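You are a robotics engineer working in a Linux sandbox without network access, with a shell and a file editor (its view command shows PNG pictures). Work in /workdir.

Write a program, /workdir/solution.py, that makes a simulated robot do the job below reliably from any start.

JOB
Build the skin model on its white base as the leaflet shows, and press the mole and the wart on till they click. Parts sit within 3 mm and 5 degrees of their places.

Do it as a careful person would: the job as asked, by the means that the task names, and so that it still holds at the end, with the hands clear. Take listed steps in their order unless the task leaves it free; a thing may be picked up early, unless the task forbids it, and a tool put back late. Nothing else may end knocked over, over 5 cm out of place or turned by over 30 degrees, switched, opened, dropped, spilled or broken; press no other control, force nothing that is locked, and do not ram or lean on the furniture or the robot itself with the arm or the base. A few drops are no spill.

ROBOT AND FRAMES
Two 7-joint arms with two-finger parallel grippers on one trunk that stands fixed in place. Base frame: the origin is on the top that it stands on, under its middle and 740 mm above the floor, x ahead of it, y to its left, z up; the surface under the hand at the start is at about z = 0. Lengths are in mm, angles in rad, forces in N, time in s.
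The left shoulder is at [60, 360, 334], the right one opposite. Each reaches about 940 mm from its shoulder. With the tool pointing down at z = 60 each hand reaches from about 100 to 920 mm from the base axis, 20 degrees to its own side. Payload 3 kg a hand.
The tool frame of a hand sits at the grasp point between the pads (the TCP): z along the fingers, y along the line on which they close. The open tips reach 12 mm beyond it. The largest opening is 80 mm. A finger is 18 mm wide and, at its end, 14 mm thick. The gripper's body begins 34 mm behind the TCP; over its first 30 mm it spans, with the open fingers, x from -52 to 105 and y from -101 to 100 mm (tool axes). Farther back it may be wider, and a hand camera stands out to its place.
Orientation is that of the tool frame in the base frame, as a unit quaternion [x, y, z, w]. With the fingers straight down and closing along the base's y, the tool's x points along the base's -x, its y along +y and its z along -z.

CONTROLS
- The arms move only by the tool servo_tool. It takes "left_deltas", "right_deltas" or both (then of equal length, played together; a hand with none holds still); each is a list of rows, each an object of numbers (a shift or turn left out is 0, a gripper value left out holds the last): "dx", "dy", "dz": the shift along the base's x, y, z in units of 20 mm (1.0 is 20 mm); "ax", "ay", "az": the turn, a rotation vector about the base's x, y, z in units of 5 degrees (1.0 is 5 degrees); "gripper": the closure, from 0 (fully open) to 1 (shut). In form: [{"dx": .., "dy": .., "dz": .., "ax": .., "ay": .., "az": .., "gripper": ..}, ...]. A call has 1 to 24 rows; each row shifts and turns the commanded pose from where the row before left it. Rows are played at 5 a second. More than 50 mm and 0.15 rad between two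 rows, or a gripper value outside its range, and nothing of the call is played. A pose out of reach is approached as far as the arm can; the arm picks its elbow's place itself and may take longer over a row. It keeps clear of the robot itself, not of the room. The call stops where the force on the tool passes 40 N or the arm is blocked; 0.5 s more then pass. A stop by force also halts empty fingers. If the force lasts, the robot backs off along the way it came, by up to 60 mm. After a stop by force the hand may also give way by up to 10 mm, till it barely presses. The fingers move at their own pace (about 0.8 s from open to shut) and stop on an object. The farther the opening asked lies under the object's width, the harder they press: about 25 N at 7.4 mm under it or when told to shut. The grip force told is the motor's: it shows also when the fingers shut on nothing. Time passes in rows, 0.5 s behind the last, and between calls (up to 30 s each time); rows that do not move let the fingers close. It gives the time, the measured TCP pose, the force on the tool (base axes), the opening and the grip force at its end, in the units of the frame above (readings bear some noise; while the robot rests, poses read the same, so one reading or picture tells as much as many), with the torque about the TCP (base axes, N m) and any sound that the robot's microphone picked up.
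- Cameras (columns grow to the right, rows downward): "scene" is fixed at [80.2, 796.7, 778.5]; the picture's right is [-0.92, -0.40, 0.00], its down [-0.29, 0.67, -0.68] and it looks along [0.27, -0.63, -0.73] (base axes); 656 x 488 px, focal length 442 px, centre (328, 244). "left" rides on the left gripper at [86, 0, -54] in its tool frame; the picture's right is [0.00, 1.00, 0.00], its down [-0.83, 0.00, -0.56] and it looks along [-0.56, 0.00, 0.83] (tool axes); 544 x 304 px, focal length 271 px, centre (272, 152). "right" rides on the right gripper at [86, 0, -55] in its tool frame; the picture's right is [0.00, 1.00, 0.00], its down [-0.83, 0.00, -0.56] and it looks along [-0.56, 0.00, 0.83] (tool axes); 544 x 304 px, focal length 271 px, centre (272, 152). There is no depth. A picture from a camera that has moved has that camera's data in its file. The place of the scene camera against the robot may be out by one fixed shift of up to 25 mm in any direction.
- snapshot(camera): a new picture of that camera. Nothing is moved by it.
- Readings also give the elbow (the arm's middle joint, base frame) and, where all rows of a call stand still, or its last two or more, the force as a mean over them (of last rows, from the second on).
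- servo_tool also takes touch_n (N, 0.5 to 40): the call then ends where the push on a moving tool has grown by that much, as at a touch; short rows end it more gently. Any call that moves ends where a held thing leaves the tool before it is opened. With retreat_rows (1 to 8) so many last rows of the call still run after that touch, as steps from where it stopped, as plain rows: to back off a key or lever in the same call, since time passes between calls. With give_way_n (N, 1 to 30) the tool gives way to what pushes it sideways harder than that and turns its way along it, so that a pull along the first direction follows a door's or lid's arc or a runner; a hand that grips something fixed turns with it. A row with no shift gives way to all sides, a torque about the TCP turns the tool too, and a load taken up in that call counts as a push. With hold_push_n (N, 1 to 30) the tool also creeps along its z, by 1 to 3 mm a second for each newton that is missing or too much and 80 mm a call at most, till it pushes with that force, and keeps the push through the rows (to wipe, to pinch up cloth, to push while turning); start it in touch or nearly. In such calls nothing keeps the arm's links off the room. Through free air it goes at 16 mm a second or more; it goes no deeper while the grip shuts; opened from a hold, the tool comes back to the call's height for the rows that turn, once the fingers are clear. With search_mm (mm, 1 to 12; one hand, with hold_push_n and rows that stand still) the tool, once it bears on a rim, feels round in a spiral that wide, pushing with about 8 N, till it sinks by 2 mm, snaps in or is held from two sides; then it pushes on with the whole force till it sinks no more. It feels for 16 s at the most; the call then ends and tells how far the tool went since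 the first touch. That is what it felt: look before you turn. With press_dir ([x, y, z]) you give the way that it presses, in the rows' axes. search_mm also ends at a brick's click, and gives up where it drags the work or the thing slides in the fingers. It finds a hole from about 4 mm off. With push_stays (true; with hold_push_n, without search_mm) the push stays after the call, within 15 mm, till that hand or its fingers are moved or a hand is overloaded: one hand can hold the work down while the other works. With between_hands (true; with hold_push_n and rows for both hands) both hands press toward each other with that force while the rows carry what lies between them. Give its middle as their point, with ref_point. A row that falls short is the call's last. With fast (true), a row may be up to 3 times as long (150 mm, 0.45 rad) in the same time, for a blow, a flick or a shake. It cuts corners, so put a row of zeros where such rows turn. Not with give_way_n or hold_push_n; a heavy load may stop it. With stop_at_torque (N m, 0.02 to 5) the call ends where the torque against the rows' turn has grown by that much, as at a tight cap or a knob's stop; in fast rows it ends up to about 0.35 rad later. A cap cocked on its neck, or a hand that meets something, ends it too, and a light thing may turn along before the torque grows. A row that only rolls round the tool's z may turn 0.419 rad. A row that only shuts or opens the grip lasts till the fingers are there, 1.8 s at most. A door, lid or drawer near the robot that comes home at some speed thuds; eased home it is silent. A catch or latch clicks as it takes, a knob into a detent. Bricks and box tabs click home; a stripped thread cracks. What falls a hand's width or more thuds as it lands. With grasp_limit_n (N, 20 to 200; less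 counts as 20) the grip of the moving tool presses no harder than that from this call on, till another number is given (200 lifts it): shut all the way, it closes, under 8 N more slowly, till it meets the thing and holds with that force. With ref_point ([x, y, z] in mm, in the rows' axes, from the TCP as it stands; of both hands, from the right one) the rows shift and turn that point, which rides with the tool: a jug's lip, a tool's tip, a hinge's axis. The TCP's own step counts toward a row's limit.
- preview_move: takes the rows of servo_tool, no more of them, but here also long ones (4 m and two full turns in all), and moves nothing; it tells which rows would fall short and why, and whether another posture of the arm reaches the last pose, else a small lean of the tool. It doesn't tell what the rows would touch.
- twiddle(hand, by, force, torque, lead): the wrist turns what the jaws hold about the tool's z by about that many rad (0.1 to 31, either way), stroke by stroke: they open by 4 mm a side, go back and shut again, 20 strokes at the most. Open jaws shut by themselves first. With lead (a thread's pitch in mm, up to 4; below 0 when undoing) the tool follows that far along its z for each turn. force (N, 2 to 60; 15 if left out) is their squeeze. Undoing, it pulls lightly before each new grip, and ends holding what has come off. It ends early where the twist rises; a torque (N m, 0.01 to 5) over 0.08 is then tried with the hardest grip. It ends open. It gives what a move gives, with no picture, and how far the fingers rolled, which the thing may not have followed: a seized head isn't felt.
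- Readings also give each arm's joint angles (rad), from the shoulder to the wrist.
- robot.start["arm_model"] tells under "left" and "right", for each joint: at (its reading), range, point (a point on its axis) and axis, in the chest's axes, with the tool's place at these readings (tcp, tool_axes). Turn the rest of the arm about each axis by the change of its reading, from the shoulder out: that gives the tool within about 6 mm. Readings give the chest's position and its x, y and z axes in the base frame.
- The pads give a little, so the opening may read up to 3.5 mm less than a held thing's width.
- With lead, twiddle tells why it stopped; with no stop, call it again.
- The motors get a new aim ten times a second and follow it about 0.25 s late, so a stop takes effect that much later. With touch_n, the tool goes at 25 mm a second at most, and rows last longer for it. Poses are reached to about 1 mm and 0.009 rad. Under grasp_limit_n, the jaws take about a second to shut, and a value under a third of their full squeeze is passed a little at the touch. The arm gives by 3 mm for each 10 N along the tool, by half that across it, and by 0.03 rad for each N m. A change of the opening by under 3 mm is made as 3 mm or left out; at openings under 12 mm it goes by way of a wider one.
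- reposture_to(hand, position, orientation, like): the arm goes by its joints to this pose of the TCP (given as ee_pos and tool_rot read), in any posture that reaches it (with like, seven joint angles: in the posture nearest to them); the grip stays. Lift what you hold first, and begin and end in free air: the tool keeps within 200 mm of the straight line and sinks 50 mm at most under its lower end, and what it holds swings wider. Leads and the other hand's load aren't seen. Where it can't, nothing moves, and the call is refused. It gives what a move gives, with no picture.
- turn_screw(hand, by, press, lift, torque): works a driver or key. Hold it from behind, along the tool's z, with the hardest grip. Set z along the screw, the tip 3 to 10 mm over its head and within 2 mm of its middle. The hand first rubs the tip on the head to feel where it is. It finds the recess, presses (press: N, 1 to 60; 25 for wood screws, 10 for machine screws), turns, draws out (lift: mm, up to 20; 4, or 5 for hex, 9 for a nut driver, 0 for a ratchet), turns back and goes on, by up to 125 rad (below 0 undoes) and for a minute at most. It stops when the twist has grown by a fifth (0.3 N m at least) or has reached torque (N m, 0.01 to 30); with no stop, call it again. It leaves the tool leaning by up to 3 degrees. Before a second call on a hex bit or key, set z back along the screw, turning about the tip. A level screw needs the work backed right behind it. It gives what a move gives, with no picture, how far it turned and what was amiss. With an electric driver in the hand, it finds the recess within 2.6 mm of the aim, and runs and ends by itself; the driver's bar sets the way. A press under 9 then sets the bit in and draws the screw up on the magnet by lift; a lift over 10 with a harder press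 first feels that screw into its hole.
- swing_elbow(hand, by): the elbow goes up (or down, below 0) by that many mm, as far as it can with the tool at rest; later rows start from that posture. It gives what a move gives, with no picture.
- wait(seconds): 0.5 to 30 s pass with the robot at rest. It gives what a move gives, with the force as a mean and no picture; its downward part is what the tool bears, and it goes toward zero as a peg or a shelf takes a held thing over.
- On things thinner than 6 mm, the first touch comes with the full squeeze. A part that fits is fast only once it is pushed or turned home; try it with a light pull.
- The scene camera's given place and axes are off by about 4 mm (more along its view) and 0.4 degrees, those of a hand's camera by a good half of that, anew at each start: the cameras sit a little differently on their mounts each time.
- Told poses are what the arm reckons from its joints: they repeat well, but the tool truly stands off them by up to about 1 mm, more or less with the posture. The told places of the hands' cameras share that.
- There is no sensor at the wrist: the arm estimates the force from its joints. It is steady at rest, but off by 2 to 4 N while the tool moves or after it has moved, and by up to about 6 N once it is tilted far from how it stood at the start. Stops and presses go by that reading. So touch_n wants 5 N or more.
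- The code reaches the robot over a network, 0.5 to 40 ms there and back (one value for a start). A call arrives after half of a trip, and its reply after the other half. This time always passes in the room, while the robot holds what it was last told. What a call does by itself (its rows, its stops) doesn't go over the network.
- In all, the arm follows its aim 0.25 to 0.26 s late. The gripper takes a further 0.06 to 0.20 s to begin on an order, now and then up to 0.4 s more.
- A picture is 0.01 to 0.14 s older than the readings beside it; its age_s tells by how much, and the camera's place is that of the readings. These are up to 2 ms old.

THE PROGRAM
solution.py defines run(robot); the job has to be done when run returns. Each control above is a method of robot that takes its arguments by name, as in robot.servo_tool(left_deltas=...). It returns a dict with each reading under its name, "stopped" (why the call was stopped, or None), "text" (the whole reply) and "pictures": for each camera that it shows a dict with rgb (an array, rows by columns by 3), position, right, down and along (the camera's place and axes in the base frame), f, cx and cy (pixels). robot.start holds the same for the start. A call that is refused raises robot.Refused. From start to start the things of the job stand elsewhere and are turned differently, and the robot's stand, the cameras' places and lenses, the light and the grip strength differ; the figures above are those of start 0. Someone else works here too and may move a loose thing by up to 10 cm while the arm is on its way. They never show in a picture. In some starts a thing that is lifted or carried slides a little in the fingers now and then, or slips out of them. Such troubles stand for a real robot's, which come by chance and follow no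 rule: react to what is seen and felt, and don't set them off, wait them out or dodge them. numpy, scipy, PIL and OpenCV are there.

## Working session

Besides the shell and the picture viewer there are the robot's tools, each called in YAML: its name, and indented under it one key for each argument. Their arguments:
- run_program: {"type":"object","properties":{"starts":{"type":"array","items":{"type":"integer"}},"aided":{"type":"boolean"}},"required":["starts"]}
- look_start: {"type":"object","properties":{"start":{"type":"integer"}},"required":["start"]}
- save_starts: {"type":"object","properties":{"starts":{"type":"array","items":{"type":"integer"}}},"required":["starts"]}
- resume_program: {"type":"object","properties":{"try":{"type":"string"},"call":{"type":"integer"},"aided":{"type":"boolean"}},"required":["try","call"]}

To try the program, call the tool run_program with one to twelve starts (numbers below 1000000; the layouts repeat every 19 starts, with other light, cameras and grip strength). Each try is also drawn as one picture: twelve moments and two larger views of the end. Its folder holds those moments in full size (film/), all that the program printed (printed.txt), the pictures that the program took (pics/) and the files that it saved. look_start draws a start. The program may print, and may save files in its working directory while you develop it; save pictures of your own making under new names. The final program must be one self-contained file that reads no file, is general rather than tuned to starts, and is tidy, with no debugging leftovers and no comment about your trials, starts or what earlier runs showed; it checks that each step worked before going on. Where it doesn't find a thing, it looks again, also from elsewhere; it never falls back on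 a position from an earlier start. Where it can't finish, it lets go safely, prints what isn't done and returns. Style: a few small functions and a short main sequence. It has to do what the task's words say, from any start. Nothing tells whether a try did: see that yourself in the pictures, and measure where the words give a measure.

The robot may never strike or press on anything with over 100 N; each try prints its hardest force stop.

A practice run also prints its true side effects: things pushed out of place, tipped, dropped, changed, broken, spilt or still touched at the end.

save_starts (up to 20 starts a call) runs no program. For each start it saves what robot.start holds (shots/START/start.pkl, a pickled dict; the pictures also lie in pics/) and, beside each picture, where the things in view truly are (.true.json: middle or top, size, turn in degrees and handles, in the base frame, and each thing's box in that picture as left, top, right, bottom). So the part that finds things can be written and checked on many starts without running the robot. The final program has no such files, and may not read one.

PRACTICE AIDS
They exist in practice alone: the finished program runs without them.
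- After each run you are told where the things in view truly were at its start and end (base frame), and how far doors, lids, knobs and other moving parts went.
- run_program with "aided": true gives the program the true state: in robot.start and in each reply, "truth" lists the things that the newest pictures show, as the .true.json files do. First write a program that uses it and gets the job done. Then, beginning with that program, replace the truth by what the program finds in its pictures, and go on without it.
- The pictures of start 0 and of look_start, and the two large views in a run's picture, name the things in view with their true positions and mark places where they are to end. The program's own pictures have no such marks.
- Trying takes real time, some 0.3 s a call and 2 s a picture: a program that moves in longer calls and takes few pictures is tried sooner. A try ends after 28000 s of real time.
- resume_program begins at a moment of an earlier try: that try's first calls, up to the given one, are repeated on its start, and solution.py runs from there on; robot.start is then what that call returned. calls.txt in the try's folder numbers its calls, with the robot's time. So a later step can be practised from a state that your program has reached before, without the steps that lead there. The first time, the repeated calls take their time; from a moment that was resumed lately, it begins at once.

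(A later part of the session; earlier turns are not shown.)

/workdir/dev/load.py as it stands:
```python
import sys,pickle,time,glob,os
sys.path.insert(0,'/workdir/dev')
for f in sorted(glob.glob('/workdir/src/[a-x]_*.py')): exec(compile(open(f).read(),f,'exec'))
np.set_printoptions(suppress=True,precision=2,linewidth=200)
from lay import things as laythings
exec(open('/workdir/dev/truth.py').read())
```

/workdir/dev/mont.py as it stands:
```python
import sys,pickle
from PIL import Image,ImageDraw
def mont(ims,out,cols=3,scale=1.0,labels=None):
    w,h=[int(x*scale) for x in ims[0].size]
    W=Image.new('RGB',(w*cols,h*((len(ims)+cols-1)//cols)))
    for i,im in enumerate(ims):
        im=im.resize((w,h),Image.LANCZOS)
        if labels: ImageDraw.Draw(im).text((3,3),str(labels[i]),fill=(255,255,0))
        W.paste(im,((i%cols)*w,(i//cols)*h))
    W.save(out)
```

```bash
cd /workdir && cat src/e_see.py src/f_plan.py
```

```text
# ---------------------------------------------------------------- seeing

# log(red / green), log(blue / green) and log brightness, each less the table's
COLOURS = [('table', 0, 0, -0.1), ('white', 0.17, -0.15, 0.1), ('beige', 0.23, -0.28, 0.1), ('black', 0.13, -0.1, -1.1),
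           ('brown', 0.32, -0.16, -0.9), ('brown', 0.52, -0.36, -1.2), ('yellow', 0.36, -0.95, -0.1), ('yellow', 0.3, -0.62, 0.05),
           ('orange', 0.52, -0.52, -0.2), ('pink', 0.56, -0.06, 0), ('pink', 0.68, -0.1, -0.7), ('purple', 0.42, 0.26, -0.35),
           ('teal', -0.5, -0.09, -0.4), ('red', 1.15, -0.16, -0.6), ('blue', -0.07, 0.4, -0.5)]
# how far a pose may be off: along x, y and z, and about them
FLAT, SEATED, ASKEW = (40, 40, 0, 0, 0, 30), (10, 10, 0.5, 1, 1, 10), (20, 20, 10, 8, 8, 20)
SLIDING, SWAYING = (0.1, 0.3, 0.5, 0, 0.3, 0), (0.1, 0.3, 0.7, 1, 1.2, 0)


def name_colours(image):
    """The name of each pixel's colour. The coolest of the widespread colours is the table's."""
    red, green, blue = np.log(cv2.GaussianBlur(image, (0, 0), 0.7) + 3).transpose(2, 0, 1)
    tints = np.dstack([red - green, blue - green, (red + green + blue) / 3])
    table = np.median(tints[np.abs(red - blue - np.percentile(red - blue, 12)) < 0.02], 0)
    for _ in range(2):
        table = np.median(tints[norm((tints - table)[..., :2], axis=2) < 0.08], 0)
    known = np.float32([colour[1:] for colour in COLOURS]) * (1, 1, 0.2)
    return np.array([colour[0] for colour in COLOURS])[((known ** 2).sum(1) - 2 * ((tints - table) * (1, 1, 0.2)) @ known.T).argmin(2)]


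def hidden(eye, points, boxes):
    """Which points lie behind one of the boxes, seen from the eye."""
    poses, halves = inv([at for at, _ in boxes]), np.array([half - (0.6, 0.6, 2.8) for _, half in boxes])[:, None]
    start = apply(poses, eye[None])
    ends = (np.array([-halves, halves]) - start) / (apply(poses, points) - start + 1e-9)
    return (np.maximum(ends.min(0).max(2), 0) < np.minimum(ends.max(0).min(2), 1)).any(0)


class View:
    """A picture from a hand's camera."""

    def __init__(self, arm, picture):
        self.arm, self.told = arm, camera_pose(picture)
        self.focal, self.centre = picture['f'], np.array([picture['cx'], picture['cy']]) - 0.5
        self.image = cv2.GaussianBlur(np.float32(picture['rgb']), (0, 0), 0.7)
        self.colours, self.masks = name_colours(self.image), {}
        half, tools = arm.reading('finger_gap') / 2, (arm.pose, arm.pose @ frame(turn=180 * Z))
        self.fingers = [solid((-12, half + inner, top), (12, half + outer, tip), tool)
                        for inner, outer, top, tip in ((-0.6, 17, -14, 14), (5, 34, -50, -2)) for tool in tools]

    @property
    def pose(self):
        return self.told @ self.arm.mount

    def mask(self, colours):
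        if colours not in self.masks:
            self.masks[colours] = cv2.GaussianBlur(np.float32(np.isin(self.colours, colours.split())), (0, 0), 0.7)
        return self.masks[colours]

    def pixels(self, points):
        local = apply(inv(self.pose), points)
        return self.centre + self.focal * local[..., :2] / np.maximum(local[..., 2:], 1)

    def at_height(self, pixel, height):
        ray = self.pose[:3, :3] @ np.r_[pixel - self.centre, self.focal]
        return self.pose[:3, 3] + np.multiply.outer(height - self.pose[2, 3], ray) / min(ray[2], -1)

    def shows(self, points, thing=None):
        """Which points are in the picture, with no finger and no other thing before them."""
        shown = (np.abs(self.pixels(points) - self.centre) < self.centre - 3).all(1)
        shown[shown] = ~hidden(self.pose[:3, 3], points[shown], self.fingers + self.arm.cell.boxes(but=thing))
        return shown

    def outline(self, thing, pose, edges, rim_only=False):
        """The edge samples that should show: their points, and steps of one pixel that lead outward across them."""
        points, along, *faces = moved(pose, edges).swapaxes(0, 1)
        sight = unit(self.pose[:3, 3] - points)
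        least, most = np.sort((faces * sight).sum(2), 0)
        smooth, across = ~along.any(1), np.cross(along, sight)
        sharp = (norm(across, axis=1) > 0.3) & ((least * most < 0) | (least > 0.15) & (not rim_only))
        across = np.where(smooth[:, None], faces[0], unit(across) * np.copysign(1, (across * sum(faces)).sum(1, keepdims=True)))
        keep = sharp | smooth & (np.abs(least) < 0.1) & (np.abs(edges[:, 2]).max(1) < 1)
        keep[keep] = self.shows(points[keep], thing)
        points, across = points[keep], across[keep]
        return points, across / norm(self.pixels(points + across) - self.pixels(points), axis=1, keepdims=True)

    def profiles(self, image, points, steps, offsets):
        """The image's values along the steps, at these offsets from the points."""
        pixels = np.float32(self.pixels(points[:, None] + steps[:, None] * np.array(offsets)[:, None]))
        values = cv2.remap(image, pixels, None, cv2.INTER_LINEAR, borderMode=cv2.BORDER_REPLICATE) if len(points) else pixels[..., 0]
        return np.atleast_3d(values)

    def measure(self, points, steps, reach, colours=None):
        """By how many steps each edge lies off, and how clear it is. With colours, the edge is where those end."""
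        offsets = np.arange(-reach - 1, reach + 1.1, 0.5)
        values = self.profiles(self.mask(colours) if colours else self.image, points, steps, offsets)
        drop, offsets = values[:, :-4] - values[:, 4:], offsets[2:-2]
        strength = np.maximum(drop[..., 0], 0) * 2 if colours else norm(drop, axis=2) / 25
        best = (strength * np.exp(-(offsets / reach) ** 2)).argmax(1)
        peak = strength ** 4 * (np.abs(offsets - offsets[best, None]) < 1.6) + 1e-12
        return peak @ offsets / peak.sum(1), np.minimum(strength[np.arange(len(best)), best], 1)


def camera_pose(picture):
    turn = Rotation.from_matrix(np.transpose([picture['right'], picture['down'], picture['along']]))
    return frame(picture['position'], turn.as_rotvec(degrees=True))


def middle(thing, pose):
    return apply(pose, thing.shape[:, 0]).mean(0)


def rates(axes, points, steps):
    """By how many steps the points move as the axes shift by a mm or turn by a degree."""
    arms, steps = apply(inv(axes), points), steps @ axes[:3, :3] / (steps ** 2).sum(1, keepdims=True)
    return np.c_[steps, np.radians(np.cross(arms, steps))]


def fit(views, thing, pose, reaches, by_colour=False, freedom=FLAT, axes=None, mount=(0,) * 6):
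    """Moves a pose, along and about the axes, till the thing's edges lie on the pictures'. With mount, the camera's seat moves too."""
    axes, scale, total = frame(middle(thing, pose)) if axes is None else axes, np.r_[freedom, mount], np.zeros(12)
    edges = thing.shape if by_colour or thing.marks is None else np.vstack([thing.shape, thing.marks])
    for reach in reaches:
        rows = []
        for view in views:
            points, steps = view.outline(thing, pose, edges, by_colour)
            offsets, clear = view.measure(points, steps, reach, by_colour and thing.colours)
            rows.append(np.c_[rates(axes, points, steps), -rates(view.pose, points, steps), offsets, clear ** 2 * 100 / (len(points) + 50)])
        rows, step = np.vstack(rows), np.zeros(12)
        slopes, offsets = rows[:, :12] * scale, rows[:, 12]
        for tolerance in np.array([1, 0.5, 0.25, 0.15]) * reach:
            weighted = slopes.T * rows[:, 13] / (1 + ((offsets - slopes @ step) / tolerance) ** 2)
            step = np.linalg.solve(weighted @ slopes + np.eye(12), weighted @ offsets - total)
        total += step
        shift, turn, camera_shift, camera_turn = (step * scale).reshape(4, 3)
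        pose = axes @ frame(shift, turn) @ inv(axes) @ pose
        views[0].arm.mount = views[0].arm.mount @ frame(camera_shift, camera_turn)
    return pose


def filling(view, thing, pose, colours):
    """How much each point of the thing's near side has one of these colours, and the share of that side that is in sight."""
    points, along, normals, _ = moved(pose, thing.shape).swapaxes(0, 1)
    points = points[~along.any(1) & ((unit(view.pose[:3, 3] - points) * normals).sum(1) > 0.4)]
    shown = view.shows(points, thing)
    return view.profiles(view.mask(colours), points[shown], 0 * points[shown], [0]).ravel(), shown.sum() / max(1, len(shown))


def likeness(views, thing, pose):
    """The share of the thing's outline at which its colour ends, less where little has that colour within; and how much of it the views show."""
    rims = []
    for view in views:
        points, steps = view.outline(thing, pose, thing.shape, True)
        own, table = (view.profiles(view.mask(colours), points, steps, (-2.5, -1, 1.5, 3))[..., 0] for colours in (thing.colours, 'table'))
        rims.append((own[:, :2].max(1) - own[:, 2:].min(1) > 0.4) | (table[:, 2:].max(1) - table[:, :2].min(1) > 0.6))
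    fills, seen = zip(*(filling(view, thing, pose, thing.colours) for view in views))
    rims, fills = np.concatenate(rims), np.concatenate(fills)
    return (rims.mean() * min(1, fills.mean() / 0.6), sum(seen)) if len(rims) and len(fills) else (0, 0)


def sharpness(view, thing, pose):
    """The share of the thing's outline that lies on an edge in the picture."""
    offsets, clear = view.measure(*view.outline(thing, pose, thing.shape, True), 2)
    return np.minimum(2 * clear, np.abs(offsets) < 1.3).sum() / max(1, len(clear))


def marked(view, thing, pose):
    """How much speaks for the thing's marks and its relief being where this pose puts them."""
    evidence = 0 if thing.marks is None else (view.measure(*view.outline(thing, pose, thing.marks), 1.5)[1] - 0.6).sum()
    if thing.relief is not None:
        points = apply(pose, thing.relief)
        points = points[view.shows(points, thing) & ~hidden(view.pose[:3, 3], points, [(pose @ thing.solids[0][0], thing.solids[0][1])])]
        evidence += 2 * (0.5 - view.profiles(view.mask(thing.colours + ' table'), points, 0 * points, [0])).sum()
    return evidence


def refine(views, thing, pose, freedom, axes=None):
    return fit(views, thing, fit(views, thing, pose, (12, 6, 3), True, freedom, axes), (3, 2, 1.5), False, freedom, axes)


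def shown_at(views, thing, pose, unseen=False):
    """Whether each view that has this pose in sight shows the thing there: by its whole outline, or by much of it with no table within."""
    verdicts = []
    for view in views:
        (table, seen), sharp = filling(view, thing, pose, 'table'), sharpness(view, thing, pose)
        if seen > 0.2:
            verdicts.append(sharp > 0.8 or table.mean() < 0.15 and max(likeness([view], thing, pose)[0], sharp) > 0.4)
    return min(verdicts, default=unseen)


# ---------------------------------------------------------------- choosing arms and grips

Option = namedtuple('Option', 'cost grip posture')  # the posture is that from which the hand goes in
Way = namedtuple('Way', 'cost arm grip spread start target end drop final')  # start and end are the postures over the two ends
TO_LEAVE = 8  # by how much the fingers open beyond the part's width to let it go; to take it, by the way's spread


def headroom(cell, part, pose):
    """How far the part has to go straight up to come free from this pose."""
    x, y, _ = np.abs(apply(inv(cell.things['base'].pose), middle(part, pose)[None])[0])
    return part.travel + max(0, (part.place - pose)[2, 3]) if x < 105 and y < 50 else part.lift


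def options(arm, part, grips, pose, rise, spread, drops=0):
    """For each kind of grip, the best one that the arm can reach on the part at this pose; the cheapest kinds first."""
    tools, hands = pose @ np.array([grip.pose for grip in grips]), np.array([hand_balls(grip.width + spread) for grip in grips])
    poses, shut = lane(tools, rise, drops), np.array([hand_balls(grip.width) for grip in grips])
    postures, costs = arm.reach(poses, hands, {part: pose})
    costs, best = np.where(arm.cell.room(placed(poses[0], shut), {part: None}) > 0, costs + [grip.cost / 2 for grip in grips], np.inf), {}
    for i in np.argsort(costs)[:np.isfinite(costs).sum()]:
        best.setdefault(grips[i].kind, Option(costs[i], grips[i], postures[i]))
    return best


def free_spots(cell, part, stance):
    """Poses in which the part could have this stance on the table, clear of everything."""
    stance = frame(-middle(part, stance) * (1, 1, 0)) @ stance
    spots = np.array([frame((x, y, 0), yaw * Z) for x, y, yaw in grid(range(250, 551, 50), range(-450, 451, 50), range(0, 360, 45))])
    outline = np.c_[apply(stance, part.hull)[::3, :2], np.full((len(part.hull[::3]), 2), (45, 40))]
    spots = spots[cell.room(placed(spots, outline), {part: None}) > 1]
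    return spots[np.argsort(norm(spots[:, :2, 3] - (part.pose[:2, 3] + (400, 0)) / 2, axis=1) + cell.random.uniform(0, 300, len(spots)))[:100]] @ stance


def free_holes(cell, part):
    """Poses in which a hair could stand: turned any way, in its follicle or on the rest."""
    base, rest = cell.things['base'].pose, cell.things['rest'].pose
    seats = [base @ part.place] + [rest @ seat for seat in part.seats if rest is not None]
    free = [seat for seat in seats if cell.room(placed(seat[None], balls(1, [0], [0], [50])), {part: None}) > 0]
    return np.array([seat @ frame(turn=yaw * Z) for seat in free for yaw in range(0, 360, 15)])


def clear_of_table(pose, grips):
    """The grips in which the hand stays above the table with the part at this pose, the cheapest first."""
    hands = placed(pose @ np.reshape([grip.pose for grip in grips], (-1, 4, 4)), hand_balls(40))
    return sorted((grip for grip, hand in zip(grips, hands) if (hand[:, 2] - hand[:, 3]).min() > 1), key=lambda grip: grip.cost)


def stages(cell, part):
    """Sets of poses in which the part could be set down on its way, the best first. With each, the grips that lead on to a better one."""
    sets = [free_holes(cell, part)] if part.stances[0][2, 2] < 0.5 else []
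    sets += [free_spots(cell, part, stance) for stance in part.stances if stance[2, 2] > part.pose[2, 2] - 0.5]
    better = []
    for spots in filter(len, sets):
        yield spots, clear_of_table(spots[0], better)
        better = better + clear_of_table(spots[0], part.grips + part.turning * is_flat(part, spots[0]))


def stage_costs(arm, part, spots, choices, spread, in_holes=False):
    """For each spot, the best of the first few options: its cost, the option and its posture."""
    choices = list(choices)[:600 // len(spots)]
    tools = (spots[:, None] @ np.array([choice.grip.pose for choice in choices])).reshape(-1, 4, 4)
    hands = np.tile([hand_balls(choice.grip.width + spread) for choice in choices], (len(spots), 1, 1))
    postures, costs = arm.reach(lane(tools, part.lift, [choice.grip.drop * in_holes for choice in choices] * len(spots)), hands, {part: None})
    costs = costs.reshape(len(spots), -1) + [choice.cost for choice in choices]
    best = costs.argmin(1)
    return costs.min(1), [choices[i] for i in best], postures.reshape(len(spots), -1, 7)[np.arange(len(spots)), best]


def relays(part, ups, onwards, spread, spots):
    """Ways to set the part down at one of the spots, such that an arm can take it on from there by one of its onward options."""
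    grips = {grip.kind: grip for grip in clear_of_table(spots[0], part.grips + part.turning)[::-1]}
    downs = {arm: [up._replace(grip=grips[kind]) for kind, up in ups[arm].items() if kind in grips] for arm in ups}
    if any(downs.values()) and any(onwards.values()):
        onward = np.min([stage_costs(arm, part, spots, choices, 18)[0] for arm, choices in onwards.items() if choices], 0)
        in_holes = not is_flat(part, spots[0])
        for arm in (arm for arm in downs if downs[arm]):
            costs, best, postures = stage_costs(arm, part, raised(spots, 1), downs[arm], TO_LEAVE, in_holes)
            i = np.argmin(costs + onward)
            up, down = ups[arm][best[i].grip.kind], best[i].grip
            yield Way(costs[i] + onward[i], arm, up.grip, spread, up.posture, spots[i] @ down.pose @ inv(up.grip.pose), postures[i], down.drop * in_holes, False)


def ways(cell, part, spread):
    grips, drops = part.grips + part.turning * part.upset, [grip.drop for grip in part.grips]
    ups = {arm: options(arm, part, grips, part.pose, headroom(cell, part, part.pose), spread) for arm in cell.arms}
    homes = {arm: options(arm, part, part.grips, arm.base @ part.place, part.travel, TO_LEAVE, drops) for arm in cell.arms}
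    found = [Way(up.cost + home.cost, arm, up.grip, spread, up.posture, arm.base @ part.place @ home.grip.pose @ inv(up.grip.pose), home.posture, up.grip.drop, True)
             for arm in cell.arms for kind, up in ups[arm].items() if (home := homes[arm].get(kind))]
    for spots, turning in [] if any(way.cost < 9 for way in found) else stages(cell, part):
        onwards = {arm: [Option(0, grip, None) for grip in turning] or homes[arm].values() for arm in cell.arms}
        found += [way for way in relays(part, ups, onwards, spread, spots) if way.cost < np.inf]
        if found:
            break
    return found


def choose(cell, part):
    """The best way to bring the part to its place, or at least nearer to it; None where no grip reaches it."""
    for cell.effort, spread in (0, 18), (25, 18), (25, 7):
        found = ways(cell, part, spread)
        cell.effort = 0
        if found:
            return min(found, key=lambda way: way.cost)
    return None


def openings(cell, part):
    """Shifts by which the part can slide, those that lead most into the open first."""
    body, centre, found = dots(apply(part.pose, part.shape[::3, 0]) + 3 * Z), middle(part, part.pose) * (1, 1, 0), []
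    for heading, length in grid(range(0, 360, 15), (50, 110)):
        shift = length * frame(turn=heading * Z)[:3, 0]
        if cell.room(body + dots(np.linspace(0.1 * shift, shift, 10))[:, None], {part: None}).min() > 0:
            space = cell.room(dots(centre + shift + np.outer((45, 120), Z))[:, None], {part: None}).sum()
            found.append((space - norm(centre + shift - 400 * X) / 4 + cell.random.uniform(0, 15), shift))
    return [shift for _, shift in sorted(found, key=lambda entry: -entry[0])]


def choose_drag(cell, part):
    """An arm, its posture and the tool pose with which the shut fingers can draw the part along by its top, and the shift."""
    points, along, normals, _ = moved(part.pose, part.shape).swapaxes(0, 1)
    tops = cell.random.permutation(points[~along.any(1) & (normals[:, 2] > 0.9)])[:12]
    tools = np.array([touching(aimed(top, heading, tilt), top) for top in tops for heading, tilt in grid(range(0, 360, 15), (0, 20, 40))])
    for shift in openings(cell, part)[:12] if len(tops) else []:
        poses = [*lane(frame(shift) @ tools, 25)[::-1], frame(shift / 2) @ tools, *lane(tools, 25)]
        postures, costs = zip(*(arm.reach(poses, hand_balls(0), {part: None}) for arm in cell.arms))
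        costs = costs + norm(tools[:, :2, 3] - points.mean(0)[:2] - shift[:2] / 5, axis=1) / 15 + 8 * tools[:, 2, 2]
        side, best = np.unravel_index(costs.argmin(), costs.shape)
        if costs[side, best] < np.inf:
            return cell.arms[side], postures[side][best], tools[best], shift
    raise Trouble(f'no hand gets at the {part.name}')
```

```bash
cd /workdir && cat src/g_find.py src/h_track.py
```

```text
# ---------------------------------------------------------------- finding things

def viewpoints(arm, point, distance, thing=None):
    """Postures from which the camera has the point in sight, with their costs and headings."""
    headings, tilts, extra = grid(np.arange(0, 360, 30) + arm.cell.random.uniform(0, 30), (-15, 0, 20, 45), (0, 70, 140)).T
    tools = np.array([aimed(point, heading, tilt) @ frame(-arm.lens[:3, 3] - (distance + more) * arm.lens[:3, 2])
                      for heading, tilt, more in zip(headings, tilts, extra)])
    postures, costs = arm.reach([tools], arm.outline(), need=12)
    costs += extra / 35 + np.abs(tilts - (-15 if thing and (thing.upset or thing.foot) else 10)) / 30  # a lean shows best from low down
    return postures, costs + 6 * hidden(point, (tools @ arm.lens)[:, :3, 3], arm.cell.boxes(but=thing)), headings


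def look_round(arms, point, distance, count, thing=None):
    """Views of the point from several sides, by the arm that gets there best."""
    options = {arm: viewpoints(arm, point, distance, thing) for arm in arms}
    arm = min(arms, key=lambda arm: np.minimum(np.sort(options[arm][1])[:6], 20).sum())
    (postures, costs, headings), views = options[arm], []
    for _ in range(count + 4):
        best = costs.argmin()
        if len(views) == count or costs[best] == np.inf:
            break
        nearness, costs[best] = np.cos(np.radians(headings - headings[best])), np.inf
        costs += np.where(nearness > 0, 4, 1) * nearness ** 2
        with suppress(Trouble):
            arm.travel(postures[best])
            views.append(arm.look())
    return views


def spun(thing, pose):
    """The pose at each of the turns on the spot that look different."""
    centre = pose[:3, 3] if abs(pose[2, 2]) > 0.9 else middle(thing, pose)
    alike_all_round = thing.axis is not None and abs(pose[2, :3] @ thing.axis) > 0.9
    return [pose] if alike_all_round else [frame(centre, yaw * Z) @ frame(-centre) @ pose for yaw in range(0, 360, 30)]


def patches(view, thing):
    """The area and a middle pixel of each patch of the thing's colour. Unless it is upset, only of those with the table round them."""
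    mask = cv2.morphologyEx(np.uint8(view.mask(thing.colours) > 0.5), cv2.MORPH_OPEN, np.ones((3, 3)))
    count, labels, stats, centres = cv2.connectedComponentsWithStats(mask)
    around = (cv2.dilate(np.uint16(labels), np.ones((15, 15))) * (1 - mask)).ravel()
    free = (np.bincount(around, view.mask('table').ravel() - 0.25, count) > 0) | (thing.name == 'tub') | thing.upset
    return [(stats[i, 4], centres[i]) for i in range(1, count) if free[i] and stats[i, 4] > 25]


def agreed_point(views, view, pixel, thing):
    """The point on a pixel's ray at which the other views show the thing's colour most."""
    points = view.at_height(pixel, np.arange(3, 130, 2))
    votes = sum(other.profiles(cv2.GaussianBlur(other.mask(thing.colours), (0, 0), 3), points, 0 * points, [0]).ravel() * other.shows(points, thing)
                for other in views if other is not view)
    return np.average(points, 0, (votes + 1e-3) ** 8 * np.ones(len(points)))


def resting_points(cell, view, pixel, thing, height):
    """The points on a pixel's ray that lie at this height above the table, or, if the thing is upset, above a flat top."""
    yield view.at_height(pixel, height)
    for at, half in cell.boxes(but=thing) if thing.upset else []:
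        point = view.at_height(pixel, at[2, 3] + half[2] + height)
        if at[2, 2] > 0.999 and (np.abs(apply(inv(at), point[None])[0]) < half + 5)[:2].all():
            yield point


def on_patches(cell, views, view, thing):
    """Poses that put the thing on a patch of its colour and of about its size: flat on something, or, if it is upset, askew as well."""
    for area, pixel in patches(view, thing):
        askew = [frame(agreed_point(views, view, pixel, thing), (2, 2, 0))] if thing.upset else []
        for stance in thing.stances if thing.upset else thing.stances[:1]:
            inner = middle(thing, stance)
            for at in [frame(point) for point in resting_points(cell, view, pixel, thing, inner[2])] + askew:
                pose, (x, y, _) = at @ frame(-inner) @ stance, at[:3, 3]
                full = cv2.contourArea(cv2.convexHull(np.float32(view.pixels(apply(pose, thing.shape[::5, 0])))))
                if 0.2 * full < area < 2 * full and -50 < x < 800 and abs(y) < 900 and view.shows(at[None, :3, 3], thing)[0]:
                    yield from spun(thing, pose)


def has_room(cell, thing, pose):
    """Whether the thing's core is clear of other things and of the arms' stands."""
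    core = placed(pose[None], dots(0.4 * thing.hull.mean(0) + 0.6 * thing.hull))
    return cell.room(core, {thing: None}) > 0 and all(gaps_between(core, arm.stand) > -20 for arm in cell.arms)


def guesses(cell, views, thing):
    """Poses to start from: in its seats, or else stuck above its goal or lying free."""
    if thing.name == 'leaflet':
        return [frame((x, y, 0), -90 * Z) for x, y in grid((560, 630, 700), range(-400, 401, 100))]
    rest = cell.things['rest'].pose
    seats = [] if rest is None else [pose for seat in thing.seats for pose in spun(thing, rest @ seat)]
    if seats and not thing.upset:
        return seats
    stuck = [] if thing.goal is None else [raised(thing.goal, height) for height in (0, 7, 14, 21)]
    return seats + stuck + [pose for view in views for pose in on_patches(cell, views, view, thing) if has_room(cell, thing, pose)]


def is_flat(thing, pose):
    """Whether the pose has the tilt of one of the thing's stances."""
    heights = np.sort(apply(np.array([pose, *thing.stances]), thing.shape[:, 0])[..., 2])
    return thing.name == 'leaflet' or bool(np.ptp(heights[1:] - heights[0], axis=1).min() < 0.3)


def leeway(thing, pose):
    if is_flat(thing, pose) and (thing.upset or apply(pose, thing.hull)[:, 2].min() < 3):
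        return FLAT
    return ASKEW if thing.upset else SEATED


def distinct(thing, poses):
    """The poses without those that are much like an earlier one."""
    kept = {True: [], False: []}
    for pose in poses:
        group = kept[is_flat(thing, pose)]
        if not any(norm(pose[:3, 3] - old[:3, 3]) < 6 and np.abs(pose - old)[:3, :3].max() < 0.2 for old in group):
            group.append(pose)
    return kept[True] + kept[False]


def merit(views, thing, pose):
    details = np.mean([sharpness(view, thing, pose) + marked(view, thing, pose) / 100 for view in views])
    adrift = abs(views[0].arm.cell.room(dots(apply(pose, thing.shape[:, 0]))[None], {thing: None})[0])  # sunk in the table, or in mid-air
    return details + likeness(views, thing, pose)[0] + 0.1 * is_flat(thing, pose) - 0.05 * min(adrift, 4) * thing.upset


def best_pose(cell, views, thing, starts, enough):
    """Of the poses that the starts lead to, that in which the views show the thing best; None if none is good enough."""
    twins = [middle(twin, twin.pose) for twin in cell.parts if twin is not thing and twin.colours == thing.colours and twin.pose is not None]
    found = []
    for start in distinct(thing, starts):
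        near = [view for view in views if view.shows(apply(start, thing.shape[::7, 0]), thing).mean() > 0.05]
        if near:
            pose = fit(near, thing, start, (50, 25, 12, 6, 3) if thing.name == 'leaflet' else (10, 5, 3), True, leeway(thing, start))
            if all(norm(middle(thing, pose) - twin) > 15 for twin in twins):
                share, seen = likeness(near, thing, pose)
                found.append((share * seen / (seen + 0.3), pose))
    found.sort(key=lambda entry: -entry[0])
    find.score=found[0][0] if found else 0; find.n=len(found)  #DBG
    good = [pose for score, pose in found if score > max(enough, found[0][0] - (0.4 if thing.upset else 0.2))]
    rivals = [refine(views, thing, pose, leeway(thing, pose)) for pose in distinct(thing, good)]
    find.all=rivals  #DBG
    return max(rivals, key=lambda pose: merit(views, thing, pose), default=None)


def find(cell, views, thing, enough=0.5):
    return best_pose(cell, views, thing, guesses(cell, views, thing), enough)


def calibrate(views, base):
    """Finds how the camera sits on the hand, and where that hand has the base."""
    pose = fit(views, base, base.pose, (12, 8, 5), True, mount=(3, 3, 3, 0.5, 0.5, 0.5))
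    return fit(views, base, pose, (4, 3, 2, 2), freedom=(40, 40, 0.5, 0.1, 0.1, 30), mount=(3, 3, 3, 0.5, 0.5, 0.5))


# ---------------------------------------------------------------- keeping track of the table

LOOKOUTS = ((160, 580, 0), (500, 560, 0), (700, 480, 90), (470, 130, 0), (200, 130, 0))


def overview(cell):
    return [view for arm in cell.arms for x, y, z in LOOKOUTS for view in look_round([arm], np.array([x, y * arm.outward, z]), 470, 1)]


def find_all(cell, views, things, rounds=3):
    """Finds the things, with a new round of views while one is missing."""
    for attempt in range(rounds):
        if attempt and any(thing.pose is None for thing in things):
            views += overview(cell)
        for thing in things:
            thing.pose = find(cell, views, thing) if thing.pose is None else thing.pose


def gauge(arm, base):
    """Has the arm measure the base and its own camera. Returns the views."""
    views = []
    for _ in range(3):
        views += look_round([arm], base.pose[:3, 3] + 30 * Z, 260, 5, base)
        arm.mount = UPRIGHT
        arm.base = calibrate(views, base) if views else base.pose
        if likeness(views, base, arm.base)[0] > 0.6:
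            return views
    raise Trouble(f'the {arm.side} camera does not show the base')


def survey(cell):
    leaflet, tub, base, rest = (cell.things[name] for name in ('leaflet', 'tub', 'base', 'rest'))
    for arm in cell.arms:
        x, y, z = arm.pose[:3, 3]
        arm.go(aimed((min(x, 440), y, max(z, 310)), 0), 30)
    cell.floor = 280
    views = overview(cell)
    find_all(cell, views, [leaflet, base])
    if base.pose is None or leaflet.pose is None:
        raise Trouble('the base or the leaflet is not to be seen')
    cell.floor = 150
    for arm in cell.arms[::-1]:
        views += gauge(arm, base)
        base.pose = arm.base
    find_all(cell, views, [tub, rest], 2)
    if rest.pose is not None:
        views += look_round(cell.arms, rest.pose[:3, 3] + 30 * Z, 280, 2, rest)
        rest.pose = best_pose(cell, views, rest, spun(rest, rest.pose), 0)
    find_all(cell, views, cell.parts)
    cell.floor = 0


def notice(cell, views):
    """Follows the loose things that someone has moved."""
    for thing in [cell.things['rest']] + cell.parts:
        if thing.goal is None and thing.pose is not None and not thing.upset and not shown_at(views, thing, thing.pose):
            pose = find(cell, views, thing, 0.7)
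            if pose is not None and norm(pose[:3, 3] - thing.pose[:3, 3]) < 140:
                thing.pose = pose


def inspect(cell, part):
    """Measures the part's pose in close views; tells whether it is there."""
    part.near = middle(part, part.pose)
    views = look_round(cell.arms, part.near, 150 + 0.6 * np.ptp(part.hull, axis=0).max(), 4 if part.upset or part.foot else 2, part)
    notice(cell, views)
    starts = spun(part, part.pose) if part.goal is None else [part.goal, part.pose]
    pose = best_pose(cell, views, part, starts + (guesses(cell, views, part) if part.upset else []), 0.35)
    part.pose = part.pose if pose is None else pose
    return pose is not None and len(views) > 1 and norm(middle(part, pose) - part.near) < 50 and shown_at(views, part, pose)


def locate(cell, part):
    """Makes sure where the part is. Where it isn't as thought, looks for it near by and then everywhere."""
    for attempt in range(5):
        part.upset |= attempt > (0 if part.seats else 1)
        if attempt or part.pose is None:
            views = overview(cell) if attempt > 2 or part.near is None else look_round(cell.arms, part.near, 330, 3, part)
            notice(cell, views)
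            pose = find(cell, views, part)
            part.pose = part.pose if pose is None else pose
        if part.pose is not None and inspect(cell, part):
            return
    raise Lost(f'the {part.name} is not to be found')


def confirm(arm, part):
    """The part's pose by a picture from where the hand is."""
    views = [arm.look()]
    pose = fit(views, part, part.pose, (6, 3, 2), freedom=(1, 1, 0, 0, 0, 1))
    if not shown_at(views, part, pose, unseen=True) or np.abs(apply(pose - part.pose, part.hull)).max() > 6:
        raise Trouble(f'the {part.name} has moved')
    return pose


def seen_hold(view, thing, hold, freedom):
    """The pose in the tool frame, near this hold, in which the view shows the thing."""
    tool = view.arm.pose
    return inv(tool) @ refine([view], thing, tool @ hold, freedom, frame(tool[:3, 3], np.degrees(np.arctan2(-tool[0, 1], tool[1, 1])) * Z))


def check_hold(arm):
    """Makes sure that the part is in the fingers, and allows for how it has slid since it was taken."""
    if arm.reading('finger_gap') < 2.5:
        raise Trouble(f'the {arm.load.name} is not in the fingers')
    view = arm.look()
    foot_row, tip_row = view.pixels(apply(arm.pose, np.array([arm.hold[:3, 3], 12 * Z])))[:, 1]
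    if arm.load.foot and foot_row < tip_row - 18:
        arm.hold = seen_hold(view, arm.load.foot, arm.hold, SWAYING)
    else:
        arm.hold = seen_hold(view, arm.load, arm.first_hold, SLIDING) @ inv(arm.first_seen) @ arm.first_hold
```

```bash
cd /workdir && ls runs/031_start2 runs/031_start2/film | head -40; sed -n 1,45p runs/031_start2/dbg.txt | cut -c1-220
```

```text
runs/031_start2:
calls.txt
dbg.txt
film
film.png
log000.pkl
log060.pkl
log120.pkl
log180.pkl
log240.pkl
log300.pkl
log360.pkl
pics
printed.txt
solution.py

runs/031_start2/film:
00_0s.png
01_49s.png
02_127s.png
03_242s.png
04_477s.png
05_726s.png
06_1005s.png
07_1243s.png
08_1707s.png
09_2100s.png
10_2743s.png
11_2898s.png
 137 #31 c95 survey fat [302.  316.3   0. ] err [ 0.   0.3  0.  -0.4] tilt 0/0
 137 #31 c95 survey artery [ 470.5 -174.8   19.7] err [-0.5  0.2 -0.3  0.6] tilt 9/2
 137 #31 c95 survey vein [ 460.3 -218.7   20.2] err [0.3 0.3 0.2 0.7] tilt 9/1
 137 #31 c95 survey dermis [368.6  -5.    0. ] err [ 1.6 -0.   0.  -0. ] tilt 0/0
 137 #31 c95 survey left follicle [329.9 189.9   0. ] err [0.1 0.5 0.  0.7] tilt 0/0
 137 #31 c95 survey gland [379.3 500.    0. ] err [-0.8  0.6  0.  -0.6] tilt 0/0
 137 #31 c95 survey right follicle [326.7 428.    0. ] err [-1.1  0.6  0.  -2.4] tilt 0/0
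 137 #31 c95 survey skin [407.7 185.6   0. ] err [0.7 1.6 0.  0.3] tilt 0/0
 137 #31 c95 survey left hair [ 438.  -306.1    7.9] err [ 0.8  2.4 -0.4  0.9] tilt 2/3
 137 #31 c95 survey right hair [ 447.8 -264.6    8.7] err [-0.3  1.3  0.4 -1.8] tilt 2/2
 137 #31 c95 survey mole [279.1 505.5  -0. ] err [ 0.1 -0.5 -0.   0. ] tilt 0/0
 137 #31 c95 survey wart [ 311.1 -198.8   -0. ] err [ 0.1  0.2 -0.   0. ] tilt 0/0
 137 #31 c95 survey leaflet [584.2 109.4   0. ] err [-0.8 -1.6  0.  -0.3] tilt 0/0
 137 #31 c95 survey tub None -
 137 #31 c95 survey base [226.2  99.8   0.3] err [ 0.3 -0.2  0.3  0.3] tilt 0/0
 137 #31 c95 survey rest [ 456.  -239.1    0. ] err [ 1.  -0.1  0.   0.2] tilt 0/0
 137 #31 c95 gauge left err [ 0.3 -0.2  0.3  0.3] tilt 0/0 mount [ 0.2  1.7 -1.1] [-0.   0.4 -0.2]
 137 #31 c95 gauge right err [ 0.1 -0.1  0.2  0.4] tilt 0/0 mount [-1.2  0.1 -0.4] [ 0.1 -0.  -0.1]
 181 #33 c103 inspect fat True 0.86 [302.3 315.3  15. ] err [ 0.3 -0.7  0.  -0. ] tilt 0/0
 181 #33 c103 choose fat right 2.9 [ 8.  0. 26.] tilt 0>0  
 187 #34 c106   confirm err [ 0.8 -0.2  0.  -0. ] tilt 0/0
 189 #35 c108   confirm err [ 0.5 -1.   0.  -0.1] tilt 0/0
 194 #36 c114   confirm err [ 0.1 -1.2  0.  -0.1] tilt 0/0
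 201 #37 c119 BUTTER fat [298.6 301.4 103.1]
 202 #37 c120 heard thud
 242 #44 c141 inspect fat True 0.90 [292.6 286.1  24.6] up [0.1 0.2 1. ] err [0.6 0.1 0.6 0.9] tilt 12/12 off goal [ 60.7 184.   -8.3] [ -6.  -10.3 -28.4]
 242 #44 c141 choose fat right 3.5 [ 8.  0. 26.] tilt 11>0  
 264 #45 c145   confirm err [ 0.2 -0.1  0.6  0.9] tilt 12/12
 266 #46 c147   confirm err [-0.7  0.   0.6  1. ] tilt 12/12
 270 #47 c151   confirm err [-0.1 -0.2  0.6  1. ] tilt 12/12
 279 #49 c159   hold err [ 0.5 -0.9 -0.1 -0.2] tilt 0/0 gap 49.9 slid [ 0.1 -0.  -0.2] [-0.  -0.1  0. ]
 294 #49 c164   lower True 0.3 [ 0.  -2.7  4. ]
 308 #51 c172 inspect fat True 0.84 [233.9 100.6  33.5] err [-0.1 -0.4  0.5  0.4] tilt 0/0 off goal [-0.2  0.6  0.3] [-0. -0. -0.]
 308 #51 c172 DONE fat
 315 #53 c177 inspect artery True 0.77 [ 470.9 -175.3   19.6] err [-0.1 -0.3 -0.4  1. ] tilt 9/3
 315 #53 c177 choose artery right 3.8 [2.1 0.  9.8] tilt 12>0  
 322 #54 c181   confirm err [-0.1 -0.2 -0.4  0.1] tilt 9/3
 323 #55 c183   confirm err [-0.1 -0.5 -0.4 -0.8] tilt 9/3
 329 #56 c189   confirm err [-0.1 -0.9 -0.4 -1.8] tilt 9/3
 334 #57 c193 BUTTER artery [ 470.3 -187.6   99.4]
 345 #57 c199 refused reposture_to it found no way there; nothing moved
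 382 #64 c221 inspect artery True 0.91 [ 381.1 -244.5    7. ] up [0. 0. 1.] err [ 0.1 -0.5 -0.   0.5] tilt 42/0 off goal [ 147.1 -364.5  -41.2] [   5.9  -14.1 -134.3]
 382 #64 c221 choose artery right 4.5 [ 0.  0. 10.] tilt 0>0  
 398 #65 c229   confirm err [ 0.4 -0.4 -0.   0.6] tilt 42/0
 399 #66 c231   confirm err [ 0.8 -0.4 -0.   0.8] tilt 42/0
```

```bash
cd /workdir && cat dev/z_dbg.py; cat dev/butter.py; cat runs/031_start2/printed.txt | tail -30 | cut -c1-250
```

```text
import pickle,sys,time,traceback
np.set_printoptions(suppress=True,precision=1,linewidth=200)
LOG=[]; TR=[[]]; CELL=[None]; DBG=[]
def say(*a): DBG.append('%4.0f #%d c%d '%(CELL[0].now['t'],len(LOG)-1,NC[0])+' '.join(str(x) for x in a))
NC=[0]
_call=Cell.call
def call(s,control,**k):
    CELL[0]=s
    try: r=_call(s,control,**k)
    except s.robot.Refused as e: say('refused',control,str(e)[:80]); raise
    finally: NC[0]+=1
    if r.get('truth'): TR[0]=r['truth']
    if r.get('heard'): say('heard',r['heard'])
    if r.get('stopped'): say('stop',sys._getframe(3).f_code.co_name,r['stopped'][:110],[ (a.pose[:3,3],a.reading('force')) for a in s.arms if a.side+'_deltas' in k or k.get('hand')==a.side])
    return r
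Cell.call=call
def look(arm):
    r=arm.cell.call('snapshot',camera=arm.side); f=sys._getframe(1); names=[]
    while f and f.f_code.co_name not in('run','_run'): names.append(f.f_code.co_name); part=f.f_locals.get('part'); f=f.f_back
    LOG.append(dict(tag=' '.join(n for n in names if n not in('wrap','<listcomp>','look_round')),part=CUR[0],hand=arm.side,pic=r['pictures'][arm.side],pose=arm.pose,truth=r.get('truth'),gap=float(arm.reading('finger_gap')),hold=arm.hold if arm.load else None,q=arm.joints,
        things={n:t.pose for n,t in arm.cell.things.items()},goals={n:t.goal for n,t in arm.cell.things.items()},mounts=[a.mount for a in arm.cell.arms],bases=[a.base for a in arm.cell.arms]))
    return View(arm,r['pictures'][arm.side])
Arm.look=look; CUR=['']
def terr(th,pose,truth=None):
    c=[t for t in truth or TR[0] if t['name'] in TN and th.name in TN[t['name']]]
    if not c or pose is None: return '-'
    t=min(c,key=lambda t:norm(t['centre']-middle(th,pose))); T=true_pose(t)
    d=apply(pose,(th.hull.min(0)+th.hull.max(0))[None]/2)[0]-t['centre']; y=change(T,pose)[1][2] if t['tilt']<20 else 0
    if th.name in('base','rest','leaflet'): d=(pose@inv(T)@np.r_[t['centre'],1])[:3]-t['centre']
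    if th.name in('artery','vein'): y=(np.degrees(np.arctan2(pose[1,1],pose[0,1])-np.arctan2(T[1,1],T[0,1]))+90)%180-90
    if th.name in('mole','wart','tub'): y=0
    return 'err %s tilt %s/%.0f'%(np.r_[d,y],t['tilt'],np.degrees(np.arccos(np.clip(pose[2,2],-1,1))))
def hook(name,after):
    f=globals()[name]
    def wrap(*a,**k):
        try: r=f(*a,**k)
        except Trouble as e: say('TROUBLE in',name,e); raise
        after(r,*a); return r
    globals()[name]=wrap
tl=lambda T:np.degrees(np.arccos(np.clip(-T[2,2],-1,1)))*np.sign(T[2,0])
def _survey(r,cell):
    seen=list({(t['name'],tuple(t['centre'])):t for l in LOG for t in l['truth'] or []}.values())
    for n,t in cell.things.items():
        if n!='wall': say('survey',n,None if t.pose is None else t.pose[:3,3],terr(t,t.pose,seen))
    for a in cell.arms: say('gauge',a.side,terr(cell.things['base'],a.base,seen),'mount',*change(UPRIGHT,a.mount))
hook('survey',_survey)
hook('inspect',lambda r,cell,p:say('inspect',p.name,r,'%.2f'%find.score,middle(p,p.pose),*(['up',p.pose[2,:3]] if p.upset else []),terr(p,p.pose),*(('off goal',*change(p.goal,p.pose)) if p.goal is not None else ())))
hook('confirm',lambda r,arm,p:say('  confirm',terr(p,r)))
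hook('check_hold',lambda r,arm:say('  hold',terr(arm.load,arm.pose@arm.hold),'gap',arm.reading('finger_gap'),'slid',*change(arm.first_hold,arm.hold)))
hook('choose_drag',lambda r,cell,p:say('DRAG',p.name,r[0].side,r[2][:3,3],'tilt %d'%tl(r[2]),r[3]))
hook('choose',lambda w,cell,p:say('choose',p.name,None) if w is None else say('choose',p.name,w.arm.side,'%.1f'%w.cost,w.grip.pose[:3,3],'tilt %d>%d'%(tl(p.pose@w.grip.pose),tl(w.target@w.grip.pose)),'tight'*(w.spread<10),'' if w.final else 'RELAY %s up %s'%(w.target[:3,3],w.target[2,:3])))
hook('lower',lambda r,arm,seat,*a:say('  lower',r,'%.1f'%(arm.pose[2,3]-seat),arm.reading('force')))
hook('press',lambda r,arm:say('  press',arm.cell.clicked,arm.reading('force'),'grip',arm.reading('gripper_force')))
for n in ('pick','put','locate'): hook(n,lambda *a:0)
_install=install
def install(cell,part): CUR[0]=part.name; _install(cell,part); say('DONE',part.name)
_run=run
def run(robot):
    t0=time.process_time()
    try: _run(robot)
    except Exception: print(traceback.format_exc()[-600:])
    finally:
        say('end cpu %.0f'%(time.process_time()-t0)); open('dbg.txt','w').write('\n'.join(DBG)+'\n'); [pickle.dump(LOG[i:i+60],open('log%03d.pkl'%i,'wb')) for i in range(0,len(LOG),60)]

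# development only: drop parts on purpose
DROPPED={}; _put=put; BR=[None]
def put(way,part):
    arm=way.arm
    if BR[0] is None: BR[0]=np.random.default_rng(int(abs(arm.cell.robot.start['left_ee_pos'][0])*10)+SEED)
    rng=BR[0]
    if way.final and any(k in part.name for k in DROP) and DROPPED.get(part.name,0)<TIMES and sys._getframe(1).f_code.co_name!='let_go':
        DROPPED[part.name]=DROPPED.get(part.name,0)+1; part.goal=way.target; R=arm.route(way.end); R=np.vstack([np.linspace(a,b,3+int(20*np.abs(a-b).max())) for a,b in zip(R,R[1:])])
        k=int(np.clip(rng.uniform(-.25,1.0),0,.98)*(len(R)-1))
        if k: arm.travel(R[k])
        P=arm.forward(R[k:k+2])[0]; d=unit((P[1]-P[0])[:3,3])*rng.uniform(0,1.0); row=dict(dx=d[0],dy=d[1],dz=max(0,d[2]),ax=rng.normal(0,.4),ay=rng.normal(0,.4),az=rng.normal(0,.4))
        say('BUTTER',part.name,(arm.pose@arm.hold)[:3,3])
        arm.servo([dict(row,gripper=max(0,1-(way.grip.width+14)/80))]+[row]*2); arm.servo([{}]*2)
        raise Trouble('the held thing left the tool (on purpose)')
    _put(way,part)
_install2=install
def print(*a): say('SAYS',*[str(x)[:70] for x in a]) if 'purpose' not in str(a) else 0
def install(cell,part):
    try: _install2(cell,part)
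    except Trouble as e:
        say('FAILED',part.name,e)
        if part.name in('fat','dermis','skin'): raise
```

```bash
cd /workdir && cat dev/show.py dev/vis.py; grep -l "survey tub None" runs/0[23]*/dbg.txt; grep -h "survey tub" runs/03*/dbg.txt | cut -c1-120
```

```text
# usage: show.py run i,j,k [crop] [cls]
exec(open('/workdir/dev/vis.py').read())
ims=[];lab=[]; crop=int(sys.argv[2]); cls=int(sys.argv[3]); cols=int(sys.argv[4])
for spec in sys.argv[1].split('+'):
  r,ii=spec.split(':')
  for i in map(int,ii.split(',')):
    cell,v=state(r,i); th,P=believed(cell,v) if v.log['part'] else (None,None)
    for c in range(cls+1):
        s=(3 if crop<70 else 2) if crop else 1
        im=overlay(v,[(th,P)] if crop else [(t,t.pose) for t in cell.things.values()],s,c==1)
        if crop:
            u=np.clip(v.pixels(middle(th,P)[None])[0],crop,np.array([544,304])-crop)*s; im=im.crop((int(u[0]-crop*s),int(u[1]-crop*s),int(u[0]+crop*s),int(u[1]+crop*s)))
        ims.append(im); lab.append(f"{r[4:]} {i} {v.log['part']} "+('%.2f %.2f'%likeness([v],th,P) if P is not None else ''))
mont(ims,'/workdir/v/m.png',cols,min(1,1600/cols/ims[0].size[0]),lab)
exec(open('/workdir/dev/load.py').read())
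from PIL import Image
from mont import mont
class Fake:
    class Refused(Exception): pass
    def __init__(s,i): s.start=pickle.load(open(f'/workdir/shots/{i%19}/start.pkl','rb'))
def logview(cell,l):
    arm=cell.arms[l['hand']=='right']
    cell.now[arm.side+'_ee_pos']=l['pose'][:3,3]; cell.now[arm.side+'_tool_rot']=Rotation.from_matrix(l['pose'][:3,:3]).as_quat(); cell.now[arm.side+'_finger_gap']=l['gap']
    v=View(arm,l['pic']); v.log=l; return v
PAL=np.array([dict(table=(90,120,150),white=(255,255,255),beige=(220,190,120),brown=(110,50,20),black=(0,0,0),yellow=(255,230,0),orange=(255,120,0),pink=(255,140,170),purple=(160,0,200),teal=(0,200,170),red=(255,0,0),blue=(0,0,255))[c[0]] for c in COLOURS],np.uint8)
def overlay(v,items,s=2,cls=False,gain=1.3):
    im=cv2.resize(PAL[(v.colours[...,None]==np.array([c[0] for c in COLOURS])).argmax(2)] if cls else np.clip(v.log['pic']['rgb']*gain,0,255).astype(np.uint8),None,fx=s,fy=s,interpolation=cv2.INTER_NEAREST if cls else cv2.INTER_CUBIC)
    for th,pose,*c in items:
        if pose is None or th.shape is None: continue
        P,S=v.outline(th,pose,th.shape if th.marks is None else np.vstack([th.shape,th.marks]))
        for u in (v.pixels(P)+.5)*s-.5: im[int(round(u[1])),int(round(u[0]))]=c[0] if c else (0,255,0)
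    return Image.fromarray(im)
def loadrun(r):
    r=glob.glob(f'/workdir/runs/{r}')[0]; L=pickle.load(open(r+'/log.pkl','rb')); n=int(r.split('start')[-1]); cell=Cell(Fake(n))
    seen={}
    for t in [t for l in L for t in l['truth'] or []]+laythings(n%19): seen[(t['name'],tuple(t['centre']))]=t
    return cell,L,list(seen.values())
def err(th,pose,truth):
    c=[true_pose(t) for t in truth if t['name'] in TN and th.name in TN[t['name']]]
    if not c: return None
    T=min(c,key=lambda T:norm(T[:3,3]-pose[:3,3])); d,w=change(T,pose); y=w[2]
    if th.name in('artery','vein'): y=(np.degrees(np.arctan2(pose[1,1],pose[0,1])-np.arctan2(T[1,1],T[0,1]))+90)%180-90
    if th.name in('mole','wart','tub'): y=0
    return np.r_[T[:3,:3].T@d if th.name not in('mole','wart') else d,y]
LAY=pickle.load(open('/workdir/dev/layouts.pkl','rb'))
RUNS={}
def state(r,i):
    "cell and view as at picture i of run r"
    if r not in RUNS:
        RUNS.clear(); RUNS[r]=(Cell(Fake(int(r.split('start')[-1]))),[l for f in sorted(glob.glob(f'/workdir/runs/{r}/log*.pkl')) for l in pickle.load(open(f,'rb'))])
    cell,L=RUNS[r]; l=L[i]
    for n,t in cell.things.items(): t.pose=l['things'][n]; t.goal=l['goals'][n]
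    for a,m,b in zip(cell.arms,l['mounts'],l['bases']): a.mount=m; a.base=b; a.load=None
    v=logview(cell,l); v.arm.hold=l['hold']; return cell,v
def believed(cell,v):
    th=cell.things[v.log['part']]; return th,(v.log['pose']@v.log['hold'] if v.log['hold'] is not None else th.pose)
runs/021_start10/dbg.txt
runs/028_start10/dbg.txt
runs/029_start10/dbg.txt
runs/030_start29/dbg.txt
runs/030_start38/dbg.txt
runs/031_start2/dbg.txt
 146 #31 c95 survey tub None -
 102 #21 c63 survey tub [ 753.9 -544.1   -0. ] err [4.9 5.9 1.  0. ] tilt 0/0
 111 #21 c64 survey tub [ 753.4 -646.5   -0. ] err [4.4 3.5 1.  0. ] tilt 0/0
 105 #21 c65 survey tub [ 751.2 -352.7    0. ] err [ 2.2 -2.7  1.   0. ] tilt 0/0
 146 #31 c98 survey tub [ 751.4 -353.7   -0. ] err [ 2.4 -3.7  1.   0. ] tilt 0/0
 102 #21 c66 survey tub [ 751.4 -354.5   -0. ] err [ 2.4 -4.5  1.   0. ] tilt 0/0
 140 #31 c96 survey tub None -
 104 #21 c62 survey tub [ 753.2 -545.2   -0. ] err [4.2 4.8 1.  0. ] tilt 0/0
 202 #41 c125 survey tub [ 751.  -353.9    0. ] err [ 2.  -3.9  1.   0. ] tilt 0/0
 137 #31 c95 survey tub None -
  97 #21 c66 survey tub [ 751.3 -352.    -0. ] err [ 2.3 -2.   1.   0. ] tilt 0/0
 141 #31 c96 survey tub [ 750.3 -746.1    0. ] -
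 103 #21 c69 survey tub [ 740.7 -857.7    0. ] -
```

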